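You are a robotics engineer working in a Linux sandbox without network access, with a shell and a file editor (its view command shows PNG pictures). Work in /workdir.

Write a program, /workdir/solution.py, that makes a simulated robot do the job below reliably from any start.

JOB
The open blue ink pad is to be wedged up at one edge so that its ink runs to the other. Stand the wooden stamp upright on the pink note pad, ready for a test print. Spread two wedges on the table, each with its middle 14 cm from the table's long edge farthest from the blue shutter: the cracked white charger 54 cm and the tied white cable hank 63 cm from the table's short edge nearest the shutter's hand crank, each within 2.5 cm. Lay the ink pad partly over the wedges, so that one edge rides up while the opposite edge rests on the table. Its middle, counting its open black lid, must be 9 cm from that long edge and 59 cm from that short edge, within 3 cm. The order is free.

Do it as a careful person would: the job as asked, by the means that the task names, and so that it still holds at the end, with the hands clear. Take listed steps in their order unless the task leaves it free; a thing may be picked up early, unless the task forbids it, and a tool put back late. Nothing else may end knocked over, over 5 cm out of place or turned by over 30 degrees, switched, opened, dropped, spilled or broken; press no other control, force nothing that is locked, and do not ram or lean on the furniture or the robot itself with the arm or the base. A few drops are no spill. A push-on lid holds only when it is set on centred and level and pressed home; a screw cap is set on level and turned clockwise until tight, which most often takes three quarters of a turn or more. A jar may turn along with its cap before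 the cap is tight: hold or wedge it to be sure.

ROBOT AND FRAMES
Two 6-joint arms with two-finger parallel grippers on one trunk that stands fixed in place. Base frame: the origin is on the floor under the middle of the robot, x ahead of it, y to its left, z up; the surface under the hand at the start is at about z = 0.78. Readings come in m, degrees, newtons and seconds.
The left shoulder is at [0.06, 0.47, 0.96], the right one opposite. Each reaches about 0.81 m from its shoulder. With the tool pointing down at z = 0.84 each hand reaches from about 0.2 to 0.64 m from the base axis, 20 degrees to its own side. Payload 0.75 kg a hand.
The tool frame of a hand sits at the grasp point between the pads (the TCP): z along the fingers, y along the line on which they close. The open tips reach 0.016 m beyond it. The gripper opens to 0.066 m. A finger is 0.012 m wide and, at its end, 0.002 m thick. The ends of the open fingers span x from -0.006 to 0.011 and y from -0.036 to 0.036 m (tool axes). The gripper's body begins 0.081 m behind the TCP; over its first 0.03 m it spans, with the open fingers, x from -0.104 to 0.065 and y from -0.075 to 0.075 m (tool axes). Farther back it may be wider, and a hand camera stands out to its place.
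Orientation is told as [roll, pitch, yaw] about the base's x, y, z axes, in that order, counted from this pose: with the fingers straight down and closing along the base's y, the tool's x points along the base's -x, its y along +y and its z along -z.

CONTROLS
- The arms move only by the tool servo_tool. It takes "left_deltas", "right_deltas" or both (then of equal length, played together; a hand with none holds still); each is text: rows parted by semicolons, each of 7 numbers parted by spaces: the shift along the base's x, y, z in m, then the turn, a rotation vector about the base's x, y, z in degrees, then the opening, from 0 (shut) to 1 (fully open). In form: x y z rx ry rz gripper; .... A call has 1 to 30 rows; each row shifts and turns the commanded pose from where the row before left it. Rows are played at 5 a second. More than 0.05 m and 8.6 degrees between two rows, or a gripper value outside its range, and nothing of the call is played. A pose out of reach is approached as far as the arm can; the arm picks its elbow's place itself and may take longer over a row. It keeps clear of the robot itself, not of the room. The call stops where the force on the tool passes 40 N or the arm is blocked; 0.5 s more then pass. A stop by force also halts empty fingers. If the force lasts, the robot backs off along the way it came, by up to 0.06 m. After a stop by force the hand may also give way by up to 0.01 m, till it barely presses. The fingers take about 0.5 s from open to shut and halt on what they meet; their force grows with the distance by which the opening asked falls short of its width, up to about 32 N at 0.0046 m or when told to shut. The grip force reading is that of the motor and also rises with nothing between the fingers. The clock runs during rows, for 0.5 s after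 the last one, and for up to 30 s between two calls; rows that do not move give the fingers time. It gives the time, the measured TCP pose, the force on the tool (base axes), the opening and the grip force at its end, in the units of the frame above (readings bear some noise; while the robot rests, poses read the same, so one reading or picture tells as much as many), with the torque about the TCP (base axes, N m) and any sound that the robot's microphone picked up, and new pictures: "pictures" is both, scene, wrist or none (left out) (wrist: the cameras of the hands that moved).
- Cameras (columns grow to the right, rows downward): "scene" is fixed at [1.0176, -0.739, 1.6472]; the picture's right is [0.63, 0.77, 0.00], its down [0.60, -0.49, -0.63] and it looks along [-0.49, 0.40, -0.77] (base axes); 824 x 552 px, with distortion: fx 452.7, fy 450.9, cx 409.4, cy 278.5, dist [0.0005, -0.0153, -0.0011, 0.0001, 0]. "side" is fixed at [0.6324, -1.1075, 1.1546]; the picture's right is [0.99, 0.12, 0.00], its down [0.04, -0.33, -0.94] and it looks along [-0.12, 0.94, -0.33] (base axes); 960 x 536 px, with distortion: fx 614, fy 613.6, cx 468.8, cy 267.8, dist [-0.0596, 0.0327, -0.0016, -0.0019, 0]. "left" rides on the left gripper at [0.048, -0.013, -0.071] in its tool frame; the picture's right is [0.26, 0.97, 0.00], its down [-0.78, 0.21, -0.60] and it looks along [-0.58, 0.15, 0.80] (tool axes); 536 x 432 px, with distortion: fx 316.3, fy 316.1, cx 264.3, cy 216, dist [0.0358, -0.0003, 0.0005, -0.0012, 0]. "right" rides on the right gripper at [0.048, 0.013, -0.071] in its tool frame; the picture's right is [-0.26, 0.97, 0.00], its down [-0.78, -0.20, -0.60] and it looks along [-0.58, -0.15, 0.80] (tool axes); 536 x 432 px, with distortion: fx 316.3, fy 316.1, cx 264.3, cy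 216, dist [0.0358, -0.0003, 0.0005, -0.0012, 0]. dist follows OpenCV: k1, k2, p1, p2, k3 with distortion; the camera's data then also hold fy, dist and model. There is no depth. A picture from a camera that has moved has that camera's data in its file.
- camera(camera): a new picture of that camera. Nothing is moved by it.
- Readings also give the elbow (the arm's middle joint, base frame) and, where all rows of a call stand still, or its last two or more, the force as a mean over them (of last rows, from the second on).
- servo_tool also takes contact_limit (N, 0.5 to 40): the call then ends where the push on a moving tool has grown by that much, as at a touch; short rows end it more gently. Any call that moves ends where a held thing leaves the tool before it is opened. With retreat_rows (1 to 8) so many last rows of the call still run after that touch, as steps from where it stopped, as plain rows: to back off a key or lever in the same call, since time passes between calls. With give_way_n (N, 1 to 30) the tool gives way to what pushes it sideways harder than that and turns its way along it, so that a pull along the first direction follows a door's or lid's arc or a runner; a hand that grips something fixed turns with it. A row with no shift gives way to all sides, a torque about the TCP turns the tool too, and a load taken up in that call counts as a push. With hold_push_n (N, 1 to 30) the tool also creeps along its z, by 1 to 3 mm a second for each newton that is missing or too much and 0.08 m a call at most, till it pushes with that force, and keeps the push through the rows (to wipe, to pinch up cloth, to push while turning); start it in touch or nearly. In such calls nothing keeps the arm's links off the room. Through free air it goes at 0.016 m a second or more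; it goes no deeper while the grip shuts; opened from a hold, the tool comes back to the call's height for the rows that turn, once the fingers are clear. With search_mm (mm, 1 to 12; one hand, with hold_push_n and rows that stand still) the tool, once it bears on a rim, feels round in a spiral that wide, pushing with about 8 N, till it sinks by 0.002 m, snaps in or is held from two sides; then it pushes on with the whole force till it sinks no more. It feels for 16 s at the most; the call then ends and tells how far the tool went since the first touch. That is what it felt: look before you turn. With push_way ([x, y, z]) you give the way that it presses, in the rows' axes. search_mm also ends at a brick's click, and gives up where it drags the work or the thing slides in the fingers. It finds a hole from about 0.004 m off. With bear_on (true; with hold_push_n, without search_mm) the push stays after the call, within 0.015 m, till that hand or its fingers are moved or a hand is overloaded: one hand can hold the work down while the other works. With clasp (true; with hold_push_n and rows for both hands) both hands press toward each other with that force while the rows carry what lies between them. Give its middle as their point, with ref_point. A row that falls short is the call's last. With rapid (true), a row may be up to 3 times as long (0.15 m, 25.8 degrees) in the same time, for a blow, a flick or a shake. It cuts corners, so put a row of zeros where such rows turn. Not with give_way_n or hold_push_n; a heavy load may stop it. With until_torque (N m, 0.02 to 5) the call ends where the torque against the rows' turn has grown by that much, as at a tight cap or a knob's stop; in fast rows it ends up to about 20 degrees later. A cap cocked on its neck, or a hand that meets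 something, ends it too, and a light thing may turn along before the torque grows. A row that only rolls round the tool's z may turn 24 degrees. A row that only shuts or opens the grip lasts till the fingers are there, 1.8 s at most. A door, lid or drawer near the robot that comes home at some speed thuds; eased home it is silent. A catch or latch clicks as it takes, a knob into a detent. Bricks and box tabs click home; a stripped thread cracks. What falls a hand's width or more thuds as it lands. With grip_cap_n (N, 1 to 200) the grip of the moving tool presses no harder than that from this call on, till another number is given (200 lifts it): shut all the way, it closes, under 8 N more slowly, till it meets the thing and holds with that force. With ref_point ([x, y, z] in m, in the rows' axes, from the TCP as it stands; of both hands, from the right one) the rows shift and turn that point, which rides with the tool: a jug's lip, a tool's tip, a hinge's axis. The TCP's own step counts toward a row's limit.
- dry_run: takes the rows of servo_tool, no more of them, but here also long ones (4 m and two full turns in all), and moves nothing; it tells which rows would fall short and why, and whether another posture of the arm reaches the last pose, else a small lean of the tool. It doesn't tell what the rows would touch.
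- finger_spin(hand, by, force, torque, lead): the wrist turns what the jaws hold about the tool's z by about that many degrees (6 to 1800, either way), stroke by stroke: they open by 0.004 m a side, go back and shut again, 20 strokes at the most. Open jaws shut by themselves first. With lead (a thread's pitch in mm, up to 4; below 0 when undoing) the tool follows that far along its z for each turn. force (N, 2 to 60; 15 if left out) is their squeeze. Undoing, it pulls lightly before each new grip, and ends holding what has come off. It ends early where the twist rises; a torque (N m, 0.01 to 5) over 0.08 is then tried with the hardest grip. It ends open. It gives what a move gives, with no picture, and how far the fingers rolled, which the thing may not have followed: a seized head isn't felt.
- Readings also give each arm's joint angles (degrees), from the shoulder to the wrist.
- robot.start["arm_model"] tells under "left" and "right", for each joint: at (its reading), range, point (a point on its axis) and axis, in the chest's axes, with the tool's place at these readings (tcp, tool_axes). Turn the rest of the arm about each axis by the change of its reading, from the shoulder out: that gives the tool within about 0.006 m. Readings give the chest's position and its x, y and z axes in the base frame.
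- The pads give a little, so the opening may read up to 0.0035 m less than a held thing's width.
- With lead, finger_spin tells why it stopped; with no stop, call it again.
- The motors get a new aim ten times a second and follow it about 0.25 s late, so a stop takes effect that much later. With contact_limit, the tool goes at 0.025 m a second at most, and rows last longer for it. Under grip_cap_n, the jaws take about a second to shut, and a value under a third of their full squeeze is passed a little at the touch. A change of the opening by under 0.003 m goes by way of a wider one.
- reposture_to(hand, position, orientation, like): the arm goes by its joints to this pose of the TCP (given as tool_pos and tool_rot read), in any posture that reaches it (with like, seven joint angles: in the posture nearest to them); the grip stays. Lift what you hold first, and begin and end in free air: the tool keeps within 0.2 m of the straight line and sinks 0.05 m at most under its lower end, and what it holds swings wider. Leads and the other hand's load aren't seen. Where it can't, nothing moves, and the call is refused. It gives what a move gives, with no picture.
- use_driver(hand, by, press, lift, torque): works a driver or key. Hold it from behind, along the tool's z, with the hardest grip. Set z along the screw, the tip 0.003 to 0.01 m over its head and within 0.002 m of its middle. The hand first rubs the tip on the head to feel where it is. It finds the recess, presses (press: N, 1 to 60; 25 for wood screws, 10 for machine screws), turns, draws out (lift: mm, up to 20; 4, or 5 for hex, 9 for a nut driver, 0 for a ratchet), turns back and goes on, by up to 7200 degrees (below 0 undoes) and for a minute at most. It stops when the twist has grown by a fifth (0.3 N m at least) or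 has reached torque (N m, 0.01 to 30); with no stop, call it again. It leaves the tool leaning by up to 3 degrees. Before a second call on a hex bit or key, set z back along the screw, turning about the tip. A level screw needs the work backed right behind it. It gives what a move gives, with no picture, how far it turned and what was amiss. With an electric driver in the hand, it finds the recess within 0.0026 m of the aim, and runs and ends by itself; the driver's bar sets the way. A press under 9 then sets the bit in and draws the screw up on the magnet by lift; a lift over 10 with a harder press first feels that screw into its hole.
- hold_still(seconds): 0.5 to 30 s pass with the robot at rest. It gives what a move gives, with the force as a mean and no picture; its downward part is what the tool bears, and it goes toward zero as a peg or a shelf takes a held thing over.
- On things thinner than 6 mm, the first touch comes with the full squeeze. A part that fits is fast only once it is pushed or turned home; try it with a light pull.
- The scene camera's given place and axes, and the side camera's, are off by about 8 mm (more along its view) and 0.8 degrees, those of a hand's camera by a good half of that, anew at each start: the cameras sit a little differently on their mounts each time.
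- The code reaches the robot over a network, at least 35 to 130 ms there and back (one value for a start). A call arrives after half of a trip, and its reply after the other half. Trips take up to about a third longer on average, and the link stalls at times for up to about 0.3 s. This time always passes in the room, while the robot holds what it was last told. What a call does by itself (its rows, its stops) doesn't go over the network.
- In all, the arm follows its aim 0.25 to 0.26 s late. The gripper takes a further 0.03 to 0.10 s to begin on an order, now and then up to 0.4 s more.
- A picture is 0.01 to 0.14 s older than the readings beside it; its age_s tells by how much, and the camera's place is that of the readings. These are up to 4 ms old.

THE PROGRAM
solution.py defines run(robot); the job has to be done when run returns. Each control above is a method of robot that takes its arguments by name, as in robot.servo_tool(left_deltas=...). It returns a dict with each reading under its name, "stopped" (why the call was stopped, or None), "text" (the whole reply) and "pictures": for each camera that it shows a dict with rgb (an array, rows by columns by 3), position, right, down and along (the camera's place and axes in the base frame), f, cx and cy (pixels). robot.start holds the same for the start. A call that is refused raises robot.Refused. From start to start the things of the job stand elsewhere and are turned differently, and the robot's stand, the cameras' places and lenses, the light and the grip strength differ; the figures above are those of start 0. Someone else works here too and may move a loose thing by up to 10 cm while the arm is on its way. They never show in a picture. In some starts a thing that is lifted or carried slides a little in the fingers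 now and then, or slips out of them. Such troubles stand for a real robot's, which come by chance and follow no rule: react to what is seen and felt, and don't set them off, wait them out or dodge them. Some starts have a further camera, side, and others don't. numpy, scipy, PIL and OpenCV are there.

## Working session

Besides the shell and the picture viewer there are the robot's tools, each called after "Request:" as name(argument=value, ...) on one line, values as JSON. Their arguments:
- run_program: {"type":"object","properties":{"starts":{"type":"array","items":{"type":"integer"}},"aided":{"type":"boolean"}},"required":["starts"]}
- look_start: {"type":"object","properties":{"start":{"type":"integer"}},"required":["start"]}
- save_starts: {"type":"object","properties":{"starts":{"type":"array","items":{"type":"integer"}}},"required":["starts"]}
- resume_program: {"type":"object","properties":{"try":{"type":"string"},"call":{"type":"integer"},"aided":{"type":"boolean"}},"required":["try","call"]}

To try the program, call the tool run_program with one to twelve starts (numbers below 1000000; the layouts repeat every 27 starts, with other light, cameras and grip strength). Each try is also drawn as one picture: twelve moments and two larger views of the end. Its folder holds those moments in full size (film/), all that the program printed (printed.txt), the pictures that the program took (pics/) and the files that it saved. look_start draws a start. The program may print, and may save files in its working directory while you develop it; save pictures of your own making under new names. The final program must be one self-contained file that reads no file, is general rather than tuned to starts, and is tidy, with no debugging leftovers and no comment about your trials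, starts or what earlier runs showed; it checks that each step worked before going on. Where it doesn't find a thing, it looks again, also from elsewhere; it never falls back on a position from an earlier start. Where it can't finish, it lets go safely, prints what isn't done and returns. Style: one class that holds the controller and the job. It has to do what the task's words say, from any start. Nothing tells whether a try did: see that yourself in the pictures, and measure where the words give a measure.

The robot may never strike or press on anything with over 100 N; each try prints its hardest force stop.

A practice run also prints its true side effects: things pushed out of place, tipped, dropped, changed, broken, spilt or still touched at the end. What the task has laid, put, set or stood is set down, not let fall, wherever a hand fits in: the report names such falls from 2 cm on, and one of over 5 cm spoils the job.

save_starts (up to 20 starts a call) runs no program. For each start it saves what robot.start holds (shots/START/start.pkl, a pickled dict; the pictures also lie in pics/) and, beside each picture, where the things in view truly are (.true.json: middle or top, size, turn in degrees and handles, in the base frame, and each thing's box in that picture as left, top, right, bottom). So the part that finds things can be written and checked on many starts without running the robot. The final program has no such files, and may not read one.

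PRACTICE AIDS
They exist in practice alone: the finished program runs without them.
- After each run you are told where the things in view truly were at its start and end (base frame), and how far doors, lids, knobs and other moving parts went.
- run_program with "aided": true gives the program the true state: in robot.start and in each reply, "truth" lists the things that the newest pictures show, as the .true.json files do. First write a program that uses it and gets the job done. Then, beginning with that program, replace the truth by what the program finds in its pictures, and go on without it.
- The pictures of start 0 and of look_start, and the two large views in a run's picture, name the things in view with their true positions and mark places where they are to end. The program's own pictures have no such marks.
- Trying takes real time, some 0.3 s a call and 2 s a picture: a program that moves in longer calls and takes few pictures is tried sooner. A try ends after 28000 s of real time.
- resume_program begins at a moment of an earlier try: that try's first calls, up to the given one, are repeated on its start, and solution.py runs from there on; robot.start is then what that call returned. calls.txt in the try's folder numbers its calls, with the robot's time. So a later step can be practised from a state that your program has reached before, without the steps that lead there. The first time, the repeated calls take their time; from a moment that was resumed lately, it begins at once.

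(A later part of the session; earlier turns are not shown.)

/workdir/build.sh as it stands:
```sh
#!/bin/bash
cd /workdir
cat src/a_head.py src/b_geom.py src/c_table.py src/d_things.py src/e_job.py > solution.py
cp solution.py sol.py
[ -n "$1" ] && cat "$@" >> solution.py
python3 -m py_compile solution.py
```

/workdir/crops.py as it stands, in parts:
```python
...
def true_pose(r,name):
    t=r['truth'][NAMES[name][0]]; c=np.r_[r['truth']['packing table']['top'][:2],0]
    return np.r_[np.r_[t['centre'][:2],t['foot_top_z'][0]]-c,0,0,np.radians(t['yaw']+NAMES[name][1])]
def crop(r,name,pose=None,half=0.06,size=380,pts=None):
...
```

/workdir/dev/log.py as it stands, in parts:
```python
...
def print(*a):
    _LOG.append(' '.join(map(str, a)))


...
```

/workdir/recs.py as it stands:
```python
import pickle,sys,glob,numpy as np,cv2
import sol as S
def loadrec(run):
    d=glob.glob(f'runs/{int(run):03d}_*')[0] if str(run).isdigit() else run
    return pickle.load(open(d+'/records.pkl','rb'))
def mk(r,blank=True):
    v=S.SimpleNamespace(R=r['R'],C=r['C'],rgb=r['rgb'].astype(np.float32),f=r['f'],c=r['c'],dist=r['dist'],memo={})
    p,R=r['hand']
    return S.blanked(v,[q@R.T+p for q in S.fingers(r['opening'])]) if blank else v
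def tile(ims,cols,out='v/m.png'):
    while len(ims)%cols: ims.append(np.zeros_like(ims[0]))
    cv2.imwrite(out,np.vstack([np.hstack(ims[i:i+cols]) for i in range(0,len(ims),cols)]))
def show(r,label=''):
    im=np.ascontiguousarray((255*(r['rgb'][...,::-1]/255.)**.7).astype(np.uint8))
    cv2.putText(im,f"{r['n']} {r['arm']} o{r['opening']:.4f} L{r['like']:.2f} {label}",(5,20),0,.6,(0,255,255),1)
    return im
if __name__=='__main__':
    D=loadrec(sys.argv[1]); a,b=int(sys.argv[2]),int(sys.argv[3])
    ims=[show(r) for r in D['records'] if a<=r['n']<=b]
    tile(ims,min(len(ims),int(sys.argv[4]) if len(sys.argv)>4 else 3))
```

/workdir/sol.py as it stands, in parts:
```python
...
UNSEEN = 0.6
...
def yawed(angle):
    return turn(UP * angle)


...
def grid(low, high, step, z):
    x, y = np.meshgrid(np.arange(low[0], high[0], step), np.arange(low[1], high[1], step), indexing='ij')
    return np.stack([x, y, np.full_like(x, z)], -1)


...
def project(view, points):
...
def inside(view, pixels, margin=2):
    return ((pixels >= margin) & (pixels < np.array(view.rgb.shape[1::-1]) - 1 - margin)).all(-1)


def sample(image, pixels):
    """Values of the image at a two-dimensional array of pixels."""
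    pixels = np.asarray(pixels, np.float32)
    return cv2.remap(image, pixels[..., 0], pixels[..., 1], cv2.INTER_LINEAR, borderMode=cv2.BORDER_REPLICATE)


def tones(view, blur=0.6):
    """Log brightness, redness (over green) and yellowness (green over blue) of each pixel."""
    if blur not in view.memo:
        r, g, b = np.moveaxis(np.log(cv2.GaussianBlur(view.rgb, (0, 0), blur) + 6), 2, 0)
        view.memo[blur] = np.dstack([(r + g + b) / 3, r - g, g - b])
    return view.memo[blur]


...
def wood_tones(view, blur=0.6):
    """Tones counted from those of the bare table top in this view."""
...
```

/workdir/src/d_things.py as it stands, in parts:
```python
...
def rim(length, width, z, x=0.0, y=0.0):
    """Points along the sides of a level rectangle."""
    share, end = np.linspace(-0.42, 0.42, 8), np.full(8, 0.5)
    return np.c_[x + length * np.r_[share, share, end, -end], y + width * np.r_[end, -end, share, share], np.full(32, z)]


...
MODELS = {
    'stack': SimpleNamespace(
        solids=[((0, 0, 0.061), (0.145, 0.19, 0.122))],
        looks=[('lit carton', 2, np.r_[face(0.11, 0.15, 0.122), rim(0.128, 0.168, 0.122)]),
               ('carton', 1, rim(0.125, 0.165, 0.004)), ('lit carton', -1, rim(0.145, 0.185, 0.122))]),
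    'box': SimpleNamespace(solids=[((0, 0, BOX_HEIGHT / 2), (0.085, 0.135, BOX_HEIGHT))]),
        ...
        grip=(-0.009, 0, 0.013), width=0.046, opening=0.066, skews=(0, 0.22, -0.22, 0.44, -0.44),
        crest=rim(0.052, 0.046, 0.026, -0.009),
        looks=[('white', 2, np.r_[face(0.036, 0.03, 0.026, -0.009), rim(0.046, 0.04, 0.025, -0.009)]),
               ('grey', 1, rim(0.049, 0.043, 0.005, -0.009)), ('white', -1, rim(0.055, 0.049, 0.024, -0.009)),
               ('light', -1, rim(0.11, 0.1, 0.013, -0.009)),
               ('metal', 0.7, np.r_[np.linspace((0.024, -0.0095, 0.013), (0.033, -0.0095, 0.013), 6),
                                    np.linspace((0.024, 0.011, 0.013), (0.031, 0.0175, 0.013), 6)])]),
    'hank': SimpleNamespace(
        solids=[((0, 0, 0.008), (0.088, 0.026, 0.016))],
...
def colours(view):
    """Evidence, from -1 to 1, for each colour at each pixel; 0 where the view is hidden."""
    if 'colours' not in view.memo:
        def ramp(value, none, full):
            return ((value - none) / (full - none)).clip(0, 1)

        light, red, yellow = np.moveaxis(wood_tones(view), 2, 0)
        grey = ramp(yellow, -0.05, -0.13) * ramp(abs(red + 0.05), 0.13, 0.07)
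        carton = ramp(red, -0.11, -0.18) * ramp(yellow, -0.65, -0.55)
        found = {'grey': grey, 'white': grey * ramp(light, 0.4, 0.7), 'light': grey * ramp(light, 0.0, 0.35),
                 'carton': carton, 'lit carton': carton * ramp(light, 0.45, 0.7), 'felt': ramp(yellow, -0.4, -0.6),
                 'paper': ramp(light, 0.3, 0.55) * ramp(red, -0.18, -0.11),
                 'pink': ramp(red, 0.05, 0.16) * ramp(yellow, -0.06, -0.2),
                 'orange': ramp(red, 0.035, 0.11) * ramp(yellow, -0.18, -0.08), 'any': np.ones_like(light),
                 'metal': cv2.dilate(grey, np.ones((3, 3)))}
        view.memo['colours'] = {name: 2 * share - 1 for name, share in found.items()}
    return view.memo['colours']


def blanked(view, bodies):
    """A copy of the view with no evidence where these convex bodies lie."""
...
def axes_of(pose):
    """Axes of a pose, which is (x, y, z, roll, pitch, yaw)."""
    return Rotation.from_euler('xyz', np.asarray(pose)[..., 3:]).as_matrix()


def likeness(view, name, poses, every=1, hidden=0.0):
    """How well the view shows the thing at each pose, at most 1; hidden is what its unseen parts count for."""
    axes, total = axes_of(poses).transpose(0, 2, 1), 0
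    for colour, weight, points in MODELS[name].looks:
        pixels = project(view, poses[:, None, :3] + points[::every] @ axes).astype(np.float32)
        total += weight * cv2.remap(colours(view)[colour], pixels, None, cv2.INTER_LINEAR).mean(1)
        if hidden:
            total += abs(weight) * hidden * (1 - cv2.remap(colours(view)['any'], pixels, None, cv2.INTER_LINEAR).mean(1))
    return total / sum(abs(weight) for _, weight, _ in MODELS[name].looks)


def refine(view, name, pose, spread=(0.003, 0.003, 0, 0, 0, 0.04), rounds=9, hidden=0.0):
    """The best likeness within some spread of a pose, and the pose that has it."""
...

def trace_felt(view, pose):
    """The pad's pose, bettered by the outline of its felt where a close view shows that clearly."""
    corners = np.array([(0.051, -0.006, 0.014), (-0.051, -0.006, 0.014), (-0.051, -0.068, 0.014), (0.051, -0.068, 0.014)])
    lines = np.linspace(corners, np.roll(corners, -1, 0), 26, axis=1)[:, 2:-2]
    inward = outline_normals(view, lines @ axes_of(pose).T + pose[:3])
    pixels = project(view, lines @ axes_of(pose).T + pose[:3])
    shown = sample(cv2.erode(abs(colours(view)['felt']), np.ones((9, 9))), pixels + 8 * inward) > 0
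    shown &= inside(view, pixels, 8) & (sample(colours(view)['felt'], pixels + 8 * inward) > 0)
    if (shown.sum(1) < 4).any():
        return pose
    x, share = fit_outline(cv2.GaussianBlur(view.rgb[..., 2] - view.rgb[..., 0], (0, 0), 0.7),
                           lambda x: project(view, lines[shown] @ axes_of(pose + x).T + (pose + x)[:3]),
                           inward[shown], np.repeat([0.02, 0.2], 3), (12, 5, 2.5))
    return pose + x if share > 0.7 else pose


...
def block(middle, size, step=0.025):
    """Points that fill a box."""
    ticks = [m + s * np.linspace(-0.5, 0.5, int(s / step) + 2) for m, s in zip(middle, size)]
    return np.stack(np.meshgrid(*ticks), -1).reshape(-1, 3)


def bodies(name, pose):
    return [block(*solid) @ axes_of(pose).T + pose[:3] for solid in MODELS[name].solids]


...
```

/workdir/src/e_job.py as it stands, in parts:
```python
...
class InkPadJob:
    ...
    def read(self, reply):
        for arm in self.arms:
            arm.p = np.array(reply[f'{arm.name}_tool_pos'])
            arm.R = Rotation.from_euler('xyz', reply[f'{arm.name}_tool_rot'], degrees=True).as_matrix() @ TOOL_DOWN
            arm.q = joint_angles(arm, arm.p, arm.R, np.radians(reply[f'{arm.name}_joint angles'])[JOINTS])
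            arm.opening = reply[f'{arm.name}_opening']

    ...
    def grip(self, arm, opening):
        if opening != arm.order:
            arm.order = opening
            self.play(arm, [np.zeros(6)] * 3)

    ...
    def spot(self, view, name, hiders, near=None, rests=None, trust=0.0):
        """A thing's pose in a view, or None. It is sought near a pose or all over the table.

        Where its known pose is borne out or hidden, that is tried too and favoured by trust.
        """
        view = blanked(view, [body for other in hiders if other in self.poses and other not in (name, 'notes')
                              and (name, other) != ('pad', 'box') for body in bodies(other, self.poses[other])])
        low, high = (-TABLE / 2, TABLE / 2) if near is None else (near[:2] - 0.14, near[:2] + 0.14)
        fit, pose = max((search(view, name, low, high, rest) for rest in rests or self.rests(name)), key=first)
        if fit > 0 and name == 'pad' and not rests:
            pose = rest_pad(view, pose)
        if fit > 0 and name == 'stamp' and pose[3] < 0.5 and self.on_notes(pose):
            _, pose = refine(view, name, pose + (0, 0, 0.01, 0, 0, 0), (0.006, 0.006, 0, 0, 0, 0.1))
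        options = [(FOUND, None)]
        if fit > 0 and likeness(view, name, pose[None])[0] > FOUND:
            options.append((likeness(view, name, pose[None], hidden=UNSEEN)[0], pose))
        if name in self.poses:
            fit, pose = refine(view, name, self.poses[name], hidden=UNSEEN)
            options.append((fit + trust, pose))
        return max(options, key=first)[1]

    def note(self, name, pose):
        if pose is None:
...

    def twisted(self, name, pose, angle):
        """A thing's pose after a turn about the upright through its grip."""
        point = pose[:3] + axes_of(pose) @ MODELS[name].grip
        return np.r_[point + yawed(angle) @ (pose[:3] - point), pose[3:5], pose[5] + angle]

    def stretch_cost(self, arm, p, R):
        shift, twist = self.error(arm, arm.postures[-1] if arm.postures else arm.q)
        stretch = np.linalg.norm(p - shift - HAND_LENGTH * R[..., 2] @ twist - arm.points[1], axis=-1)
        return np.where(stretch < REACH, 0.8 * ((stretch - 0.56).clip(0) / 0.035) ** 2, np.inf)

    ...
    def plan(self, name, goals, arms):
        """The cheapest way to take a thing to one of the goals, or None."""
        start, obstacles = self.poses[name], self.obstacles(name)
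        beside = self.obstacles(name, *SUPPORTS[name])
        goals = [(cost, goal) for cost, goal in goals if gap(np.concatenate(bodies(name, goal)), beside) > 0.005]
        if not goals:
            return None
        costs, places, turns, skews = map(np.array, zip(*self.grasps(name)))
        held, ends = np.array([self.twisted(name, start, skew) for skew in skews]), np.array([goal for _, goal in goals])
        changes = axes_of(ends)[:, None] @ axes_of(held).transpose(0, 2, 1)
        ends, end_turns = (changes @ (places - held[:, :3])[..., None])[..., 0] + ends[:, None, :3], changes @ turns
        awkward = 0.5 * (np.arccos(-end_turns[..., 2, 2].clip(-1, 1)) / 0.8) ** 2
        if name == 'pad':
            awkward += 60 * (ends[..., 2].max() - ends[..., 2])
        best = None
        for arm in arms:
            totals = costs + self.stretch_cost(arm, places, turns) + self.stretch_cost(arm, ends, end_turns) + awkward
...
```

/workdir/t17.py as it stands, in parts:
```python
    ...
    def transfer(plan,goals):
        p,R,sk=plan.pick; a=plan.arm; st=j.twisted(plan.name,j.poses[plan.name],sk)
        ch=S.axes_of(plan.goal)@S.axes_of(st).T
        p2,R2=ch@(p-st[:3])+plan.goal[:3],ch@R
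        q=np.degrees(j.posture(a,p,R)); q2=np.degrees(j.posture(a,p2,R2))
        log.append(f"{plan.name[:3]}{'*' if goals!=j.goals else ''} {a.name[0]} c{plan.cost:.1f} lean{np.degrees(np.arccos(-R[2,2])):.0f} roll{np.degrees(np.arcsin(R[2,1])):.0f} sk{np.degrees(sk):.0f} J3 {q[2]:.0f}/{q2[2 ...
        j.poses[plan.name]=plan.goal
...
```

View /workdir/v/m.png

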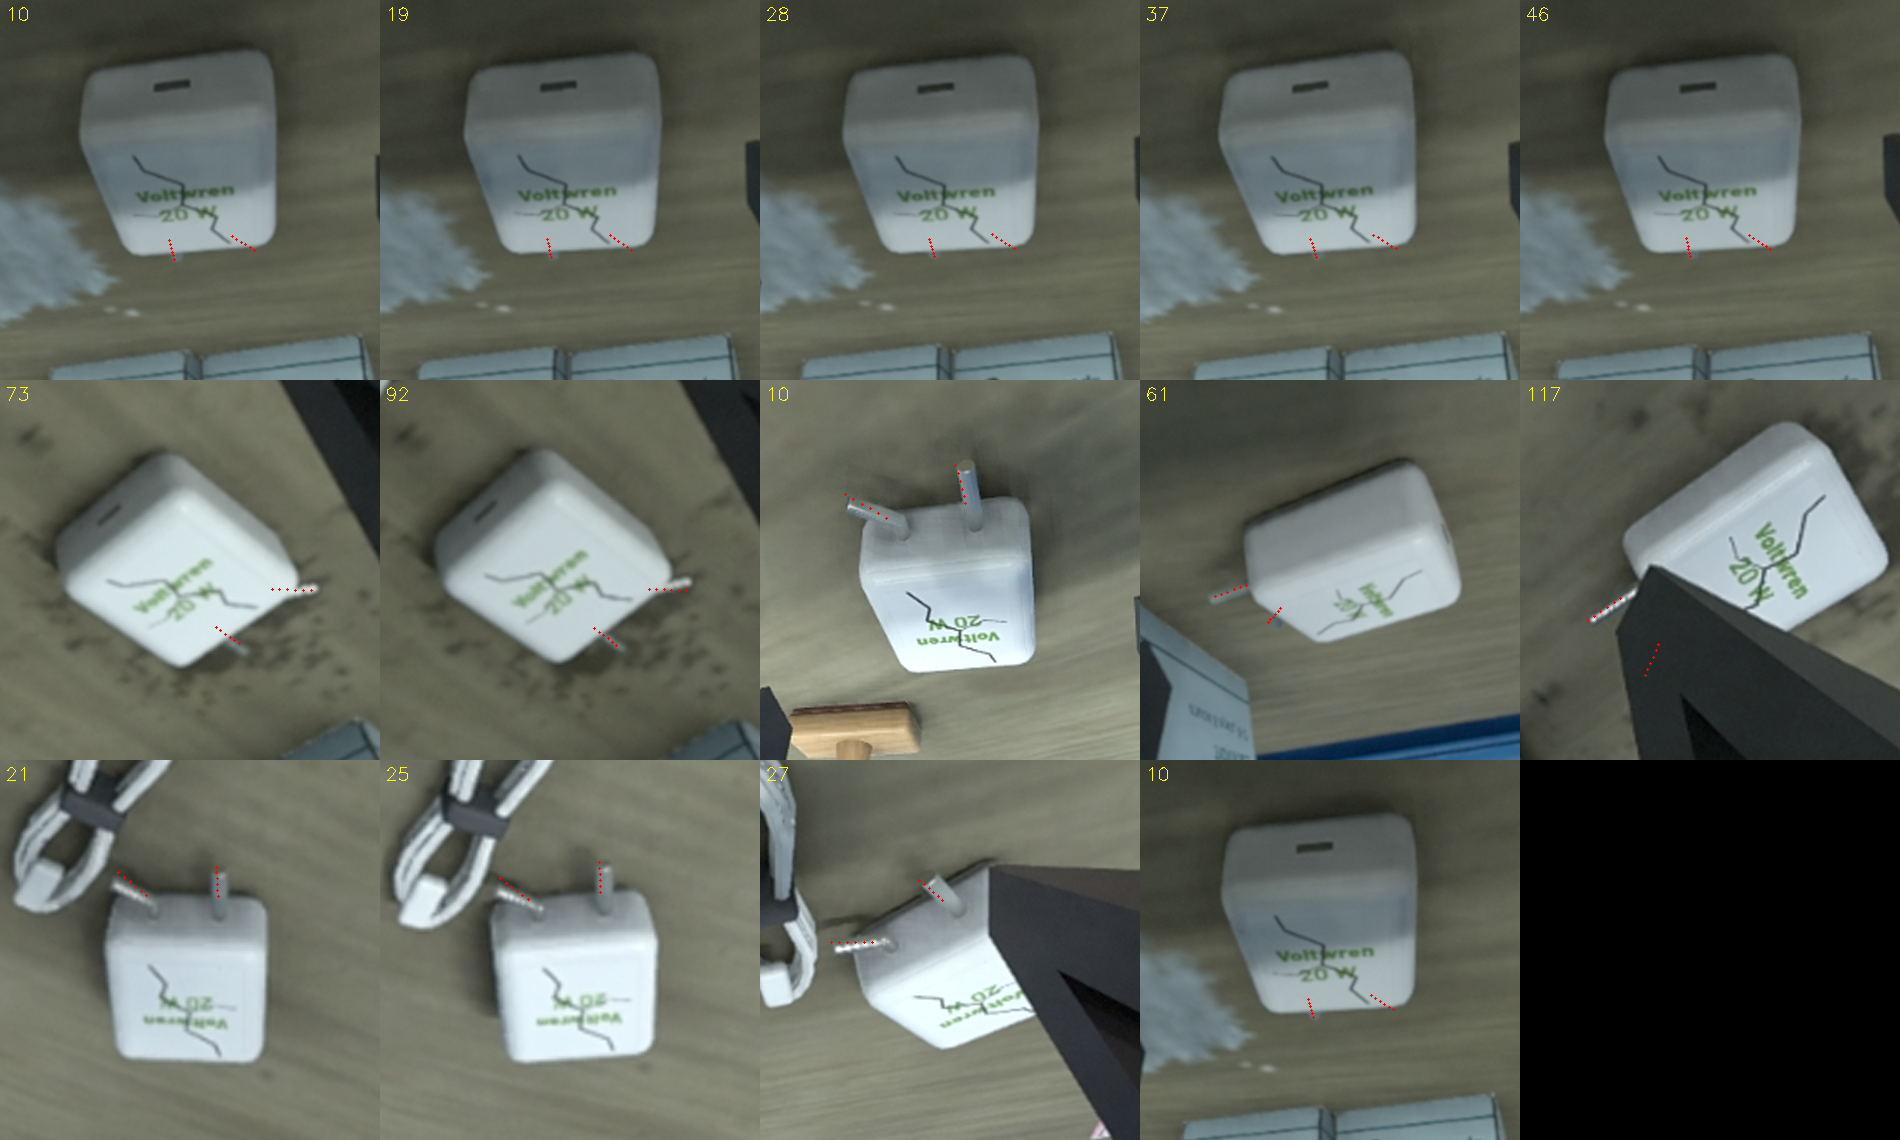

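```bash
cd /workdir && python3 - <<'EOF'
import re
p='src/d_things.py'; s=open(p).read()
old=s[s.index("               ('light', -1, rim(0.11, 0.1, 0.013, -0.009)),\n"):s.index("    'hank': SimpleNamespace(")]
s=s.replace(old,"               ('light', -1, rim(0.11, 0.1, 0.013, -0.009))]),\n")
s=s.replace("""        crest=rim(0.052, 0.046, 0.026, -0.009),
""","""        crest=rim(0.052, 0.046, 0.026, -0.009),
        prongs=np.array([(0.03, -0.0095, 0.013), (0.034, -0.0095, 0.013), (0.028, 0.015, 0.013), (0.032, 0.018, 0.013)]),
""")
s=s.replace(""", 'any': np.ones_like(light),
                 'metal': cv2.dilate(grey, np.ones((3, 3)))}""",""", 'any': np.ones_like(light)}""")
s=s.replace('''def likeness(view, name''','''def twisted(name, pose, angle):
    """A thing's pose after a turn about the upright through its grip."""
    point = pose[:3] + axes_of(pose) @ MODELS[name].grip
    return np.r_[point + yawed(angle) @ (pose[:3] - point), pose[3:5], pose[5] + angle]


def likeness(view, name''')
s=s.replace('''def trace_felt(view, pose):''','''def aim_prongs(view, pose):
    """The charger's pose, turned by quarter turns till its prongs lie where the view shows them beside its body."""
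    model, options = MODELS['charger'], []
    size = int(0.005 * view.f[0] / np.linalg.norm(pose[:3] - view.C)) // 2 * 2 + 1
    for quarters in range(4):
        fit, turned = refine(view, 'charger', twisted('charger', pose, quarters * np.pi / 2), hidden=UNSEEN)
        body, prongs = (points @ axes_of(turned).T + turned[:3]
                        for points in (block(model.grip, (0.056, 0.05, 0.029)), model.prongs))
        metal = cv2.dilate(colours(blanked(view, [body]))['grey'], np.ones((size, size)))
        options.append((fit + 0.2 * sample(metal, project(view, prongs)[None]).mean() + 0.05 * (quarters == 0), turned))
    return max(options, key=first)[1]


def trace_felt(view, pose):''')
open(p,'w').write(s)
p='src/e_job.py'; s=open(p).read()
old=s[s.index("    def twisted(self"):s.index("    def stretch_cost")]
s=s.replace(old,'').replace('self.twisted(','twisted(')
s=s.replace("""            options.append((fit + trust, pose))
        return max(options, key=first)[1]
""","""            options.append((fit + trust, pose))
        pose = max(options, key=first)[1]
        return aim_prongs(view, pose) if name == 'charger' and pose is not None and not trust else pose
""")
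open(p,'w').write(s)
EOF
./build.sh; sed -i 's/j\.twisted(/S.twisted(/' t17.py; cat > t21.py <<'EOF'
import recs, numpy as np, sol as S, glob, sys, cv2
from crops import true_pose, crop
ims=[]; out=[]
for run in sorted(glob.glob('runs/01[0-5]_*'))+sys.argv[1:]:
    try: D=recs.loadrec(run)
    except Exception: continue
    for r in D['records']:
        if r['load'] or r['like']<.7 or 'cracked wall charger' not in r['truth']: continue
        v=recs.mk(r); t=true_pose(r,'charger')
        if 'pad' in r['poses'] and np.linalg.norm(r['poses']['pad'][:2]-t[:2])<.12: continue
        if not S.inside(v,S.project(v,t[:3]),60) or np.linalg.norm(t[:3]-v.C)>.3: continue
        v=S.blanked(v,[b for o in r['poses'] if o not in ('charger','notes') for b in S.bodies(o,r['poses'][o])])
        f0,p0=S.refine(v,'charger',t)
        if f0<.3: continue
        res=[]
        for a in (0,np.pi,np.pi/2,-np.pi/2):
            p=S.aim_prongs(v,S.twisted('charger',p0,a)); res.append(int((np.degrees(p[5]-t[5])+180)%360-180))
        bad=max(map(abs,res))>20
        out.append(bad)
        if bad: print(run[5:],r['n'],'%.2f'%f0,res,np.round(1000*(p0-t)[:2]))
        if len(ims)<15 and bad: ims.append(crop(r,'charger',p0,pts=S.MODELS['charger'].prongs))
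if ims: recs.tile(ims,5)
print(sum(out),len(out))
EOF
python3 t21.py; ls t*.py
```

```text
010_start7 10 0.46 [-1, -87, -87, -87] [ 3. -3.]
010_start7 19 0.48 [-1, -1, -1, -90] [ 3. -3.]
010_start7 28 0.49 [0, 0, 0, -87] [ 3. -2.]
010_start7 37 0.44 [-2, -88, -88, -88] [ 3. -2.]
010_start7 46 0.51 [-1, 178, -1, -88] [ 3. -2.]
013_start1 8 0.41 [0, 179, 179, 179] [-3.  1.]
013_start1 24 0.42 [179, 179, 179, 179] [-4.  2.]
013_start1 40 0.43 [179, 179, 179, 179] [-1.  1.]
013_start1 57 0.40 [179, 179, 179, 179] [-4.  2.]
013_start1 74 0.43 [179, 179, 179, 179] [-5.  2.]
013_start1 90 0.43 [179, 179, 179, 179] [-3.  2.]
015_start1 10 0.65 [1, -178, 1, 1] [-2.  1.]
015_start5 21 0.90 [0, -179, 0, 0] [-2. -1.]
015_start5 25 0.90 [-1, 178, 178, -1] [-2. -1.]
015_start5 27 0.53 [2, -177, 2, -86] [-3. -1.]
015_start7 10 0.50 [-1, -87, -87, -87] [ 3. -2.]
16 65
t1.py
t10.py
t11.py
t12.py
t13.py
t14.py
t15.py
t16.py
t17.py
t18.py
t19.py
t2.py
t20.py
t21.py
t3.py
t4.py
t5.py
t6.py
t7.py
t8.py
t9.py
```

View /workdir/v/m.png

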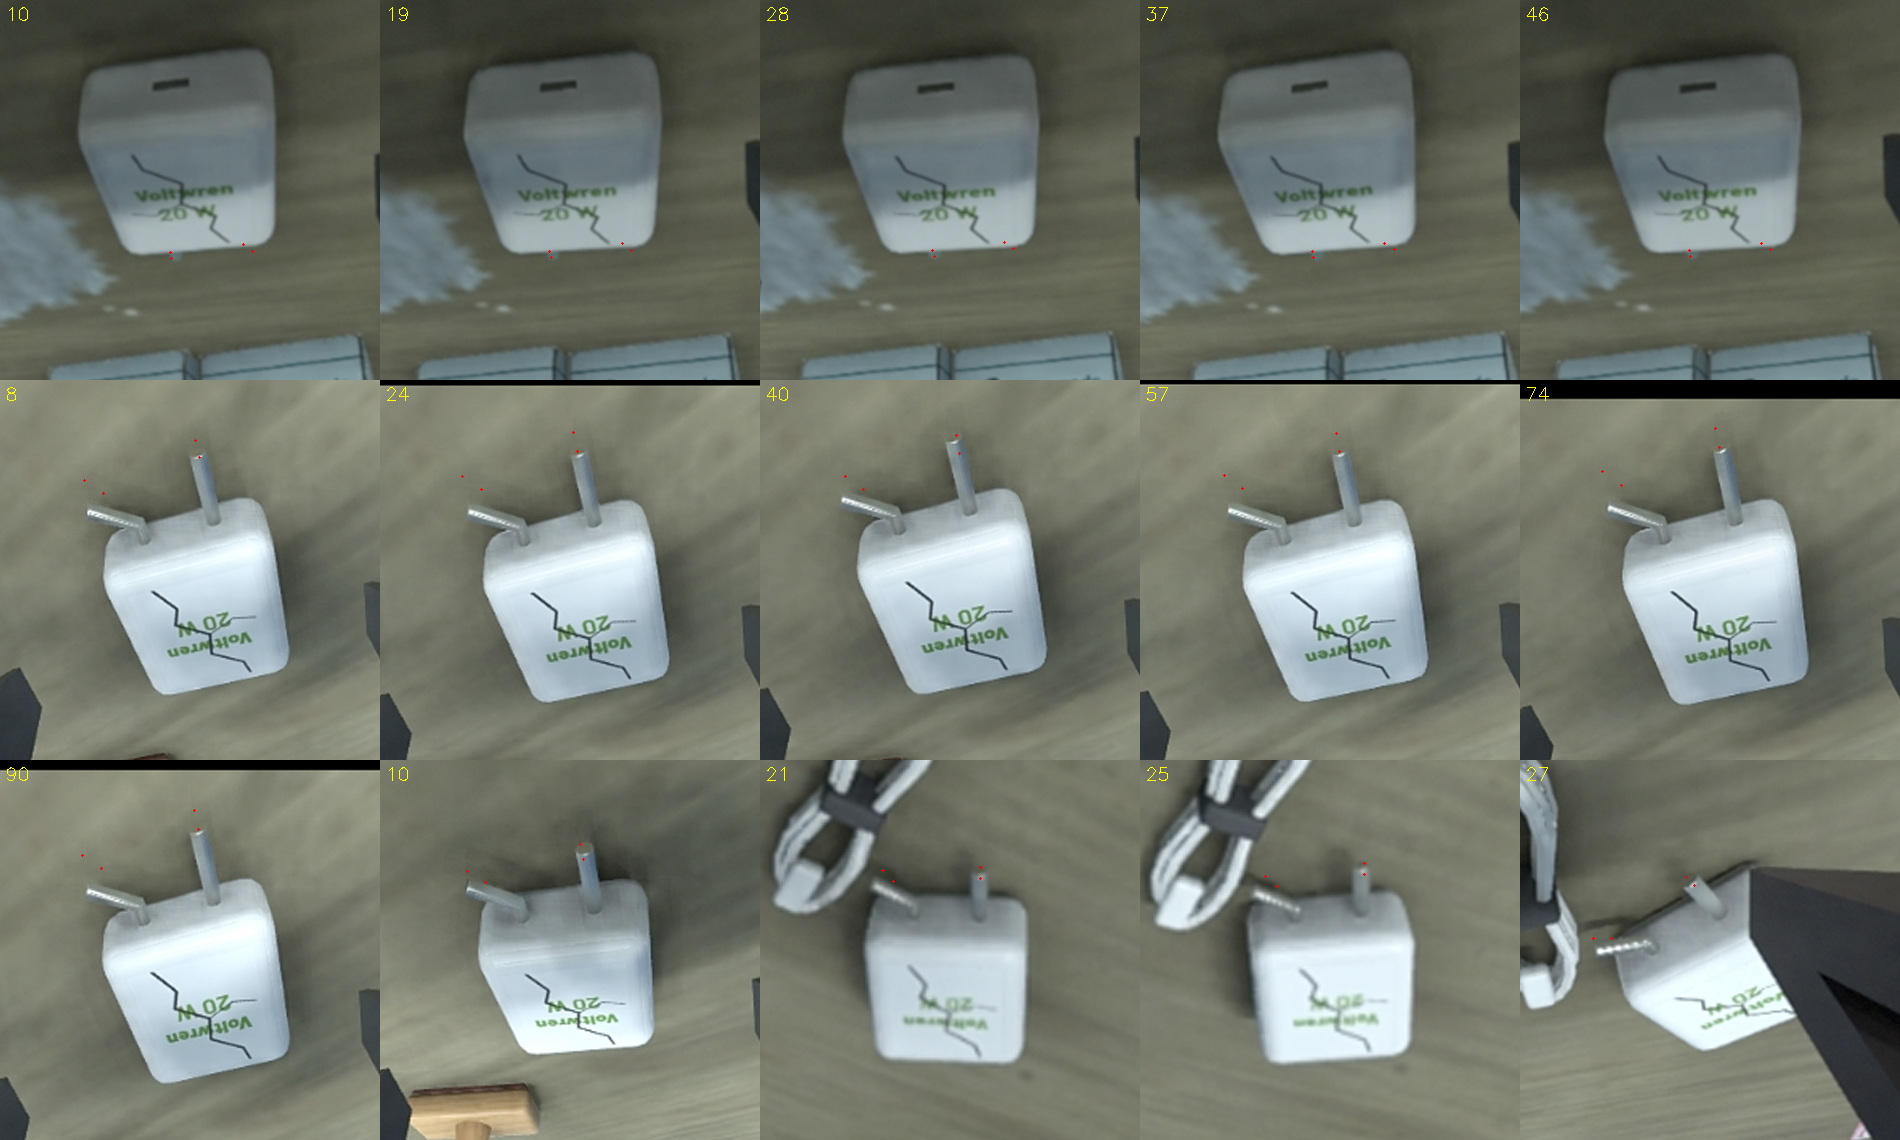

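```bash
cd /workdir && python3 - <<'EOF'
p='src/d_things.py'; s=open(p).read()
s=s.replace("""        prongs=np.array([(0.03, -0.0095, 0.013), (0.034, -0.0095, 0.013), (0.028, 0.015, 0.013), (0.032, 0.018, 0.013)]),
""","""        prongs=np.linspace([(0.025, -0.0095, 0.013), (0.024, 0.0125, 0.013)],
                           [(0.033, -0.0095, 0.013), (0.03, 0.0185, 0.013)], 5),
""")
s=s.replace("""0.2 * sample(metal, project(view, prongs)[None]).mean() +""","""0.2 * sample(metal, project(view, prongs)).mean() +""")
open(p,'w').write(s)
EOF
./build.sh; python3 t21.py; cat > t22.py <<'EOF'
import recs, numpy as np, sol as S, cv2
from crops import true_pose, crop
D=recs.loadrec('runs/015_start5'); ims=[]
for r in D['records']:
    if r['n'] in (21,25):
        v=recs.mk(r); t=true_pose(r,'charger'); c=S.project(v,t[:3]+(0,0,.012)).astype(int)
        w=np.s_[c[1]-70:c[1]+70,c[0]-70:c[0]+70]
        T=S.wood_tones(v)
        for im in (r['rgb'][...,::-1], np.dstack([127+127*S.colours(v)['grey']]*3), np.dstack([127+400*T[...,2]]*3),np.dstack([127+400*T[...,1]]*3)):
            ims.append(cv2.resize(np.clip(im[w],0,255).astype(np.uint8),(420,420),interpolation=cv2.INTER_NEAREST))
recs.tile(ims,4,'v/n.png')
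EOF
python3 t22.py
```

```text
010_start7 10 0.46 [-87, -87, -87, -87] [ 3. -3.]Traceback (most recent call last):
  File "/workdir/t21.py", line 21, in <module>
    if len(ims)<15 and bad: ims.append(crop(r,'charger',p0,pts=S.MODELS['charger'].prongs))
                                       ~~~~^^^^^^^^^^^^^^^^^^^^^^^^^^^^^^^^^^^^^^^^^^^^^^^
  File "/workdir/crops.py", line 13, in crop
    cv2.circle(im,tuple(int(x) for x in M@np.r_[q,1]),1,(0,0,255),-1)
                                          ~~~~~^^^^^
    res = self.concatenate(tuple(objs), axis=axis)
ValueError: all the input arrays must have same number of dimensions, but the array at index 0 has 2 dimension(s) and the array at index 1 has 1 dimension(s)
```

View /workdir/v/n.png

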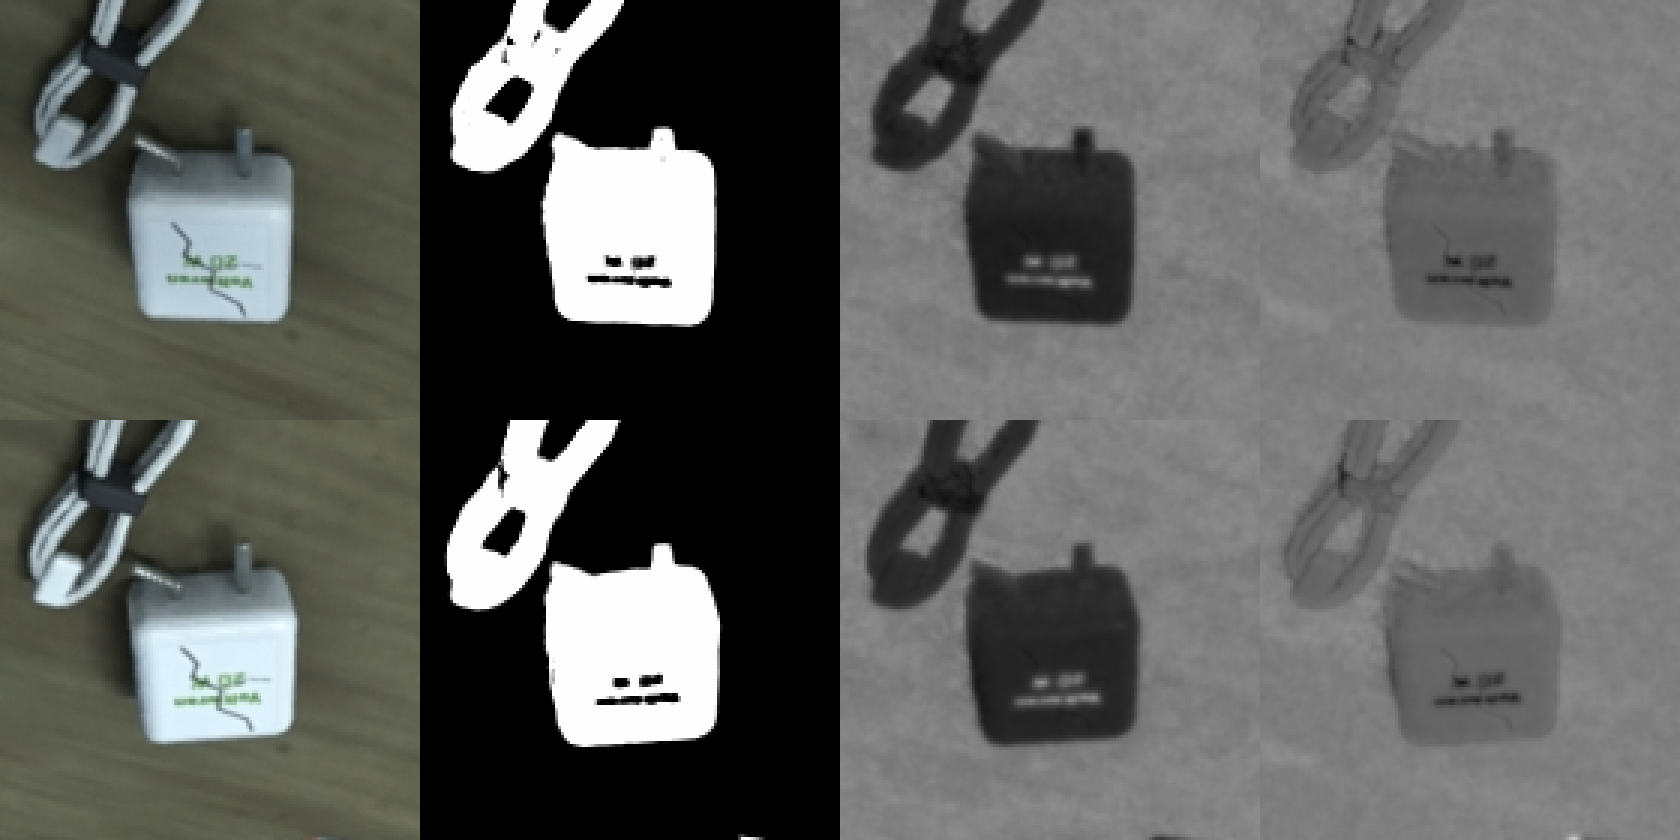

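```bash
cd /workdir && python3 - <<'EOF'
p='src/d_things.py'; s=open(p).read()
old=s[s.index("        prongs=np.linspace("):s.index("        looks=[('white', 2")]
s=s.replace(old,'')
s=s.replace("""               ('light', -1, rim(0.11, 0.1, 0.013, -0.009))]),
""","""               ('light', -1, rim(0.11, 0.1, 0.013, -0.009)),
               ('grey', 0.4, np.linspace((0.024, -0.0095, 0.013), (0.033, -0.0095, 0.013), 6))]),
""")
old=s[s.index("def aim_prongs"):s.index("def trace_felt")]
s=s.replace(old,'''def read_print(view, pose):
    """The charger's pose, turned by quarter turns to suit its green print: the shorter line is nearer the prongs."""
    face_up = grid((-0.018, -0.018), (0.018, 0.018), 0.0005, 0.013)
    pixels = project(view, pose[:3] + (face_up + MODELS['charger'].grip) @ axes_of(pose).T)
    red = sample(tones(view)[..., 1], pixels)
    ink = (np.median(red) - red - 0.04).clip(0) * sample(colours(view)['any'], pixels)
    if ink.max() < 0.04 or not inside(view, pixels).all() or sample(colours(view)['any'], pixels).mean() < 0.9:
        return pose
    spots = face_up[..., 0] + 1j * face_up[..., 1]
    spots -= np.average(spots, weights=ink)
    lengthwise, pointed = (np.average(spots ** power, weights=ink) for power in (2, 3))
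    options = [(-(lengthwise * 1j ** (-2 * k)).real + 100 * (pointed * 1j ** (-3 * k)).real, k) for k in range(4)]
    quarters = max(options, key=first)[1]
    return refine(view, 'charger', twisted('charger', pose, quarters * np.pi / 2), hidden=UNSEEN)[1]


''')
open(p,'w').write(s)
p='src/e_job.py'; s=open(p).read()
s=s.replace('aim_prongs','read_print')
open(p,'w').write(s)
EOF
./build.sh; sed -i 's/aim_prongs/read_print/; s/,pts=S.MODELS\[.charger.\].prongs//' t21.py; python3 t21.py; cat > t22.py <<'EOF'
import recs, numpy as np, sol as S, glob, sys, cv2
from sol import *
from crops import true_pose, crop
for run in sorted(glob.glob('runs/01[0-5]_*'))+sys.argv[1:]:
    try: D=recs.loadrec(run)
    except Exception: continue
    for r in D['records']:
        if r['load'] or r['like']<.7 or 'cracked wall charger' not in r['truth']: continue
        view=recs.mk(r); t=true_pose(r,'charger')
        if 'pad' in r['poses'] and np.linalg.norm(r['poses']['pad'][:2]-t[:2])<.12: continue
        if not S.inside(view,S.project(view,t[:3]),60) or np.linalg.norm(t[:3]-view.C)>.3: continue
        f0,pose=S.refine(view,'charger',t)
        if f0<.3: continue
        face_up = grid((-0.018, -0.018), (0.018, 0.018), 0.0005, 0.013)
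        pixels = project(view, pose[:3] + (face_up + MODELS['charger'].grip) @ axes_of(pose).T)
        red = sample(tones(view)[..., 1], pixels)
        ink = (np.median(red) - red - 0.04).clip(0) * sample(colours(view)['any'], pixels)+1e-12
        z = 1000*(face_up[..., 0] + 1j * face_up[..., 1]); m=np.average(z, weights=ink); z-=m
        print(run[5:],r['n'],'%.2f'%f0,'max %.2f vis %.2f'%(ink.max(),sample(colours(view)['any'], pixels).mean()),np.round(m,1),*[np.round(np.average(z**k,weights=ink)) for k in (2,3)])
EOF
python3 t22.py
```

```text
015_start1 75 0.64 [0, -179, 90, -89] [-1. -0.]
015_start10 117 0.66 [0, -179, 90, -89] [-0. -3.]
015_start5 27 0.53 [0, -179, 90, -89] [-3. -1.]
015_start5 97 0.64 [1, -178, 91, -88] [-2. -0.]
015_start7 78 0.67 [-1, 178, 88, -91] [-1. -1.]
5 65
010_start7 8 0.89 max 0.21 vis 1.00 (0.4-0.5j) (-23+6j) (180-22j)
010_start7 10 0.48 max 0.21 vis 1.00 (-3-1.4j) (-36+12j) (107-10j)
010_start7 17 0.88 max 0.20 vis 1.00 (-0.2-0.6j) (-27+7j) (195-22j)
010_start7 19 0.51 max 0.21 vis 1.00 (-6.7-2.1j) (-31+23j) (201-101j)
010_start7 26 0.87 max 0.20 vis 1.00 (-0.3-0.6j) (-26+6j) (191-42j)
010_start7 28 0.52 max 0.21 vis 1.00 (-6.8-2.2j) (-31+24j) (174-114j)
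010_start7 35 0.87 max 0.19 vis 1.00 (0.2-0.5j) (-23+7j) (180-18j)
010_start7 37 0.47 max 0.23 vis 1.00 (-6.1-1j) (-34+14j) (160-81j)
010_start7 44 0.85 max 0.19 vis 1.00 (0.7-0.1j) (-25+2j) (182+42j)
010_start7 46 0.54 max 0.21 vis 1.00 (-7.4-2.2j) (-34+26j) (343-80j)
010_start7 60 0.91 max 0.14 vis 1.00 (-0.5-1.4j) (-26+3j) (173+0j)
010_start7 64 0.81 max 0.24 vis 1.00 (-2.8-1.6j) (-23+3j) (190-13j)
010_start7 73 0.84 max 0.16 vis 1.00 (0.4-1.2j) (-25+8j) (192+22j)
010_start7 92 0.87 max 0.14 vis 1.00 (-1.4-1j) (-25+4j) (192+14j)
010_start7 118 0.77 max 0.21 vis 0.98 (-1.7-0.8j) (-25+1j) (182+45j)
013_start1 6 0.84 max 0.25 vis 1.00 (-2.7+0j) (-23+0j) (200+10j)
013_start1 8 0.43 max 0.34 vis 1.00 (-2.3-1.1j) (-22+7j) (180-13j)
013_start1 22 0.86 max 0.29 vis 1.00 (-5.2+0.2j) (-17-16j) (247+234j)
013_start1 24 0.44 max 0.31 vis 1.00 (-2.9-1j) (-24+8j) (170-52j)
013_start1 38 0.91 max 0.26 vis 1.00 (-3.5+0.2j) (-27+5j) (189-1j)
013_start1 40 0.46 max 0.32 vis 1.00 (-2.9-0.9j) (-23+9j) (173-65j)
013_start1 55 0.91 max 0.26 vis 1.00 (-3.5-0.4j) (-28+4j) (203+16j)
013_start1 57 0.43 max 0.30 vis 1.00 (-2.9-0.9j) (-24+7j) (165-57j)
013_start1 72 0.90 max 0.25 vis 1.00 (-3.3-0.3j) (-27+4j) (198+14j)
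013_start1 74 0.46 max 0.30 vis 1.00 (-2.6-0.8j) (-23+8j) (167-96j)
013_start1 88 0.91 max 0.25 vis 1.00 (-3.3+0.2j) (-27+5j) (204+7j)
013_start1 90 0.44 max 0.33 vis 1.00 (-2.9-0.9j) (-25+7j) (182-72j)
013_start7 6 0.86 max 0.22 vis 1.00 (-0.3-0.5j) (-24+8j) (199-6j)
013_start7 8 0.78 max 0.26 vis 1.00 (0.3-0.4j) (-23+8j) (193-30j)
013_start7 22 0.90 max 0.21 vis 1.00 -0.7j (-26+6j) (188-31j)
013_start7 24 0.80 max 0.26 vis 1.00 (0.5-0.7j) (-24+8j) (194-21j)
013_start7 39 0.90 max 0.20 vis 1.00 (-0.2-0.4j) (-24+7j) (186-21j)
013_start7 41 0.79 max 0.25 vis 1.00 (0.5-0.4j) (-26+7j) (222-33j)
013_start7 56 0.89 max 0.21 vis 1.00 (-0.4-0.2j) (-23+6j) (190+1j)
013_start7 58 0.79 max 0.25 vis 1.00 (0.8-0.9j) (-24+6j) (196-26j)
013_start7 73 0.91 max 0.21 vis 1.00 (-0.3-0.5j) (-25+6j) (187-30j)
013_start7 75 0.79 max 0.25 vis 1.00 (0.4-0.3j) (-24+8j) (194-33j)
013_start7 90 0.89 max 0.21 vis 1.00 (0.1-0.7j) (-23+9j) (189-1j)
013_start7 92 0.77 max 0.25 vis 1.00 (0.5-0.4j) (-25+6j) (194-34j)
015_start1 8 0.90 max 0.28 vis 1.00 (-3+0.1j) (-25+2j) (212+19j)
015_start1 10 0.64 max 0.28 vis 1.00 (-2.3-0.1j) (-21+10j) (220-3j)
015_start1 25 0.81 max 0.21 vis 1.00 (-2.8+1.2j) (-20+3j) (162-1j)
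015_start1 29 0.80 max 0.22 vis 0.95 (-0.5+0.5j) (-23+5j) (171+9j)
015_start1 31 0.78 max 0.23 vis 0.94 (-0.2-0.1j) (-25+4j) (202-11j)
015_start1 48 0.79 max 0.21 vis 0.94 (-2.3+1.1j) (-25+5j) (191-13j)
015_start1 75 0.64 max 0.00 vis 0.21 (-0.2-0.2j) 0j 0j
015_start10 59 0.89 max 0.12 vis 1.00 (-0.3+1.3j) (-22+5j) (145-29j)
015_start10 61 0.76 max 0.19 vis 1.00 (-1.4-0.1j) (-24+4j) (152-17j)
015_start10 75 0.92 max 0.13 vis 1.00 (-3.2+1j) (-20+3j) (153-36j)
015_start10 79 0.67 max 0.26 vis 1.00 (-0.3+0.2j) (-25+3j) (206-28j)
015_start10 81 0.79 max 0.24 vis 1.00 (-0.2+1j) (-23+5j) (206-7j)
015_start10 83 0.77 max 0.28 vis 1.00 (-0.9+1.3j) (-20+4j) (229+14j)
015_start10 113 0.82 max 0.26 vis 1.00 (-1.9+1.4j) (-25+3j) (208-16j)
015_start10 117 0.66 max 0.24 vis 0.67 (-3.5+0.3j) (-27-1j) (191-92j)
015_start5 10 0.73 max 0.21 vis 1.00 (-3.1-0.2j) (-24+3j) (147-41j)
015_start5 21 0.91 max 0.14 vis 1.00 (-3.4+0.4j) (-23+4j) (190-48j)
015_start5 25 0.91 max 0.14 vis 1.00 (-3.1-0.2j) (-24+4j) (188-5j)
015_start5 27 0.55 max 0.19 vis 0.74 (-2.6+1.3j) (-13-4j) (110-64j)
015_start5 52 0.84 max 0.29 vis 1.00 (-1.4+1.4j) (-23+4j) (215-24j)
015_start5 97 0.64 max 0.18 vis 0.34 (-5.1-6.4j) (-6-1j) (6-4j)
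015_start7 8 0.85 max 0.18 vis 1.00 (0.1-1.4j) (-24+6j) (180-31j)
015_start7 10 0.53 max 0.23 vis 1.00 (-7.7-3.6j) (-29+28j) (209-85j)
015_start7 28 0.79 max 0.23 vis 1.00 (-1.9-1.6j) (-25+2j) (202-18j)
015_start7 51 0.84 max 0.23 vis 1.00 (-1.5-1.2j) (-24+3j) (194+1j)
015_start7 78 0.67 max 0.06 vis 0.36 (5.2+5.1j) (-0-0j) (-0+1j)
```

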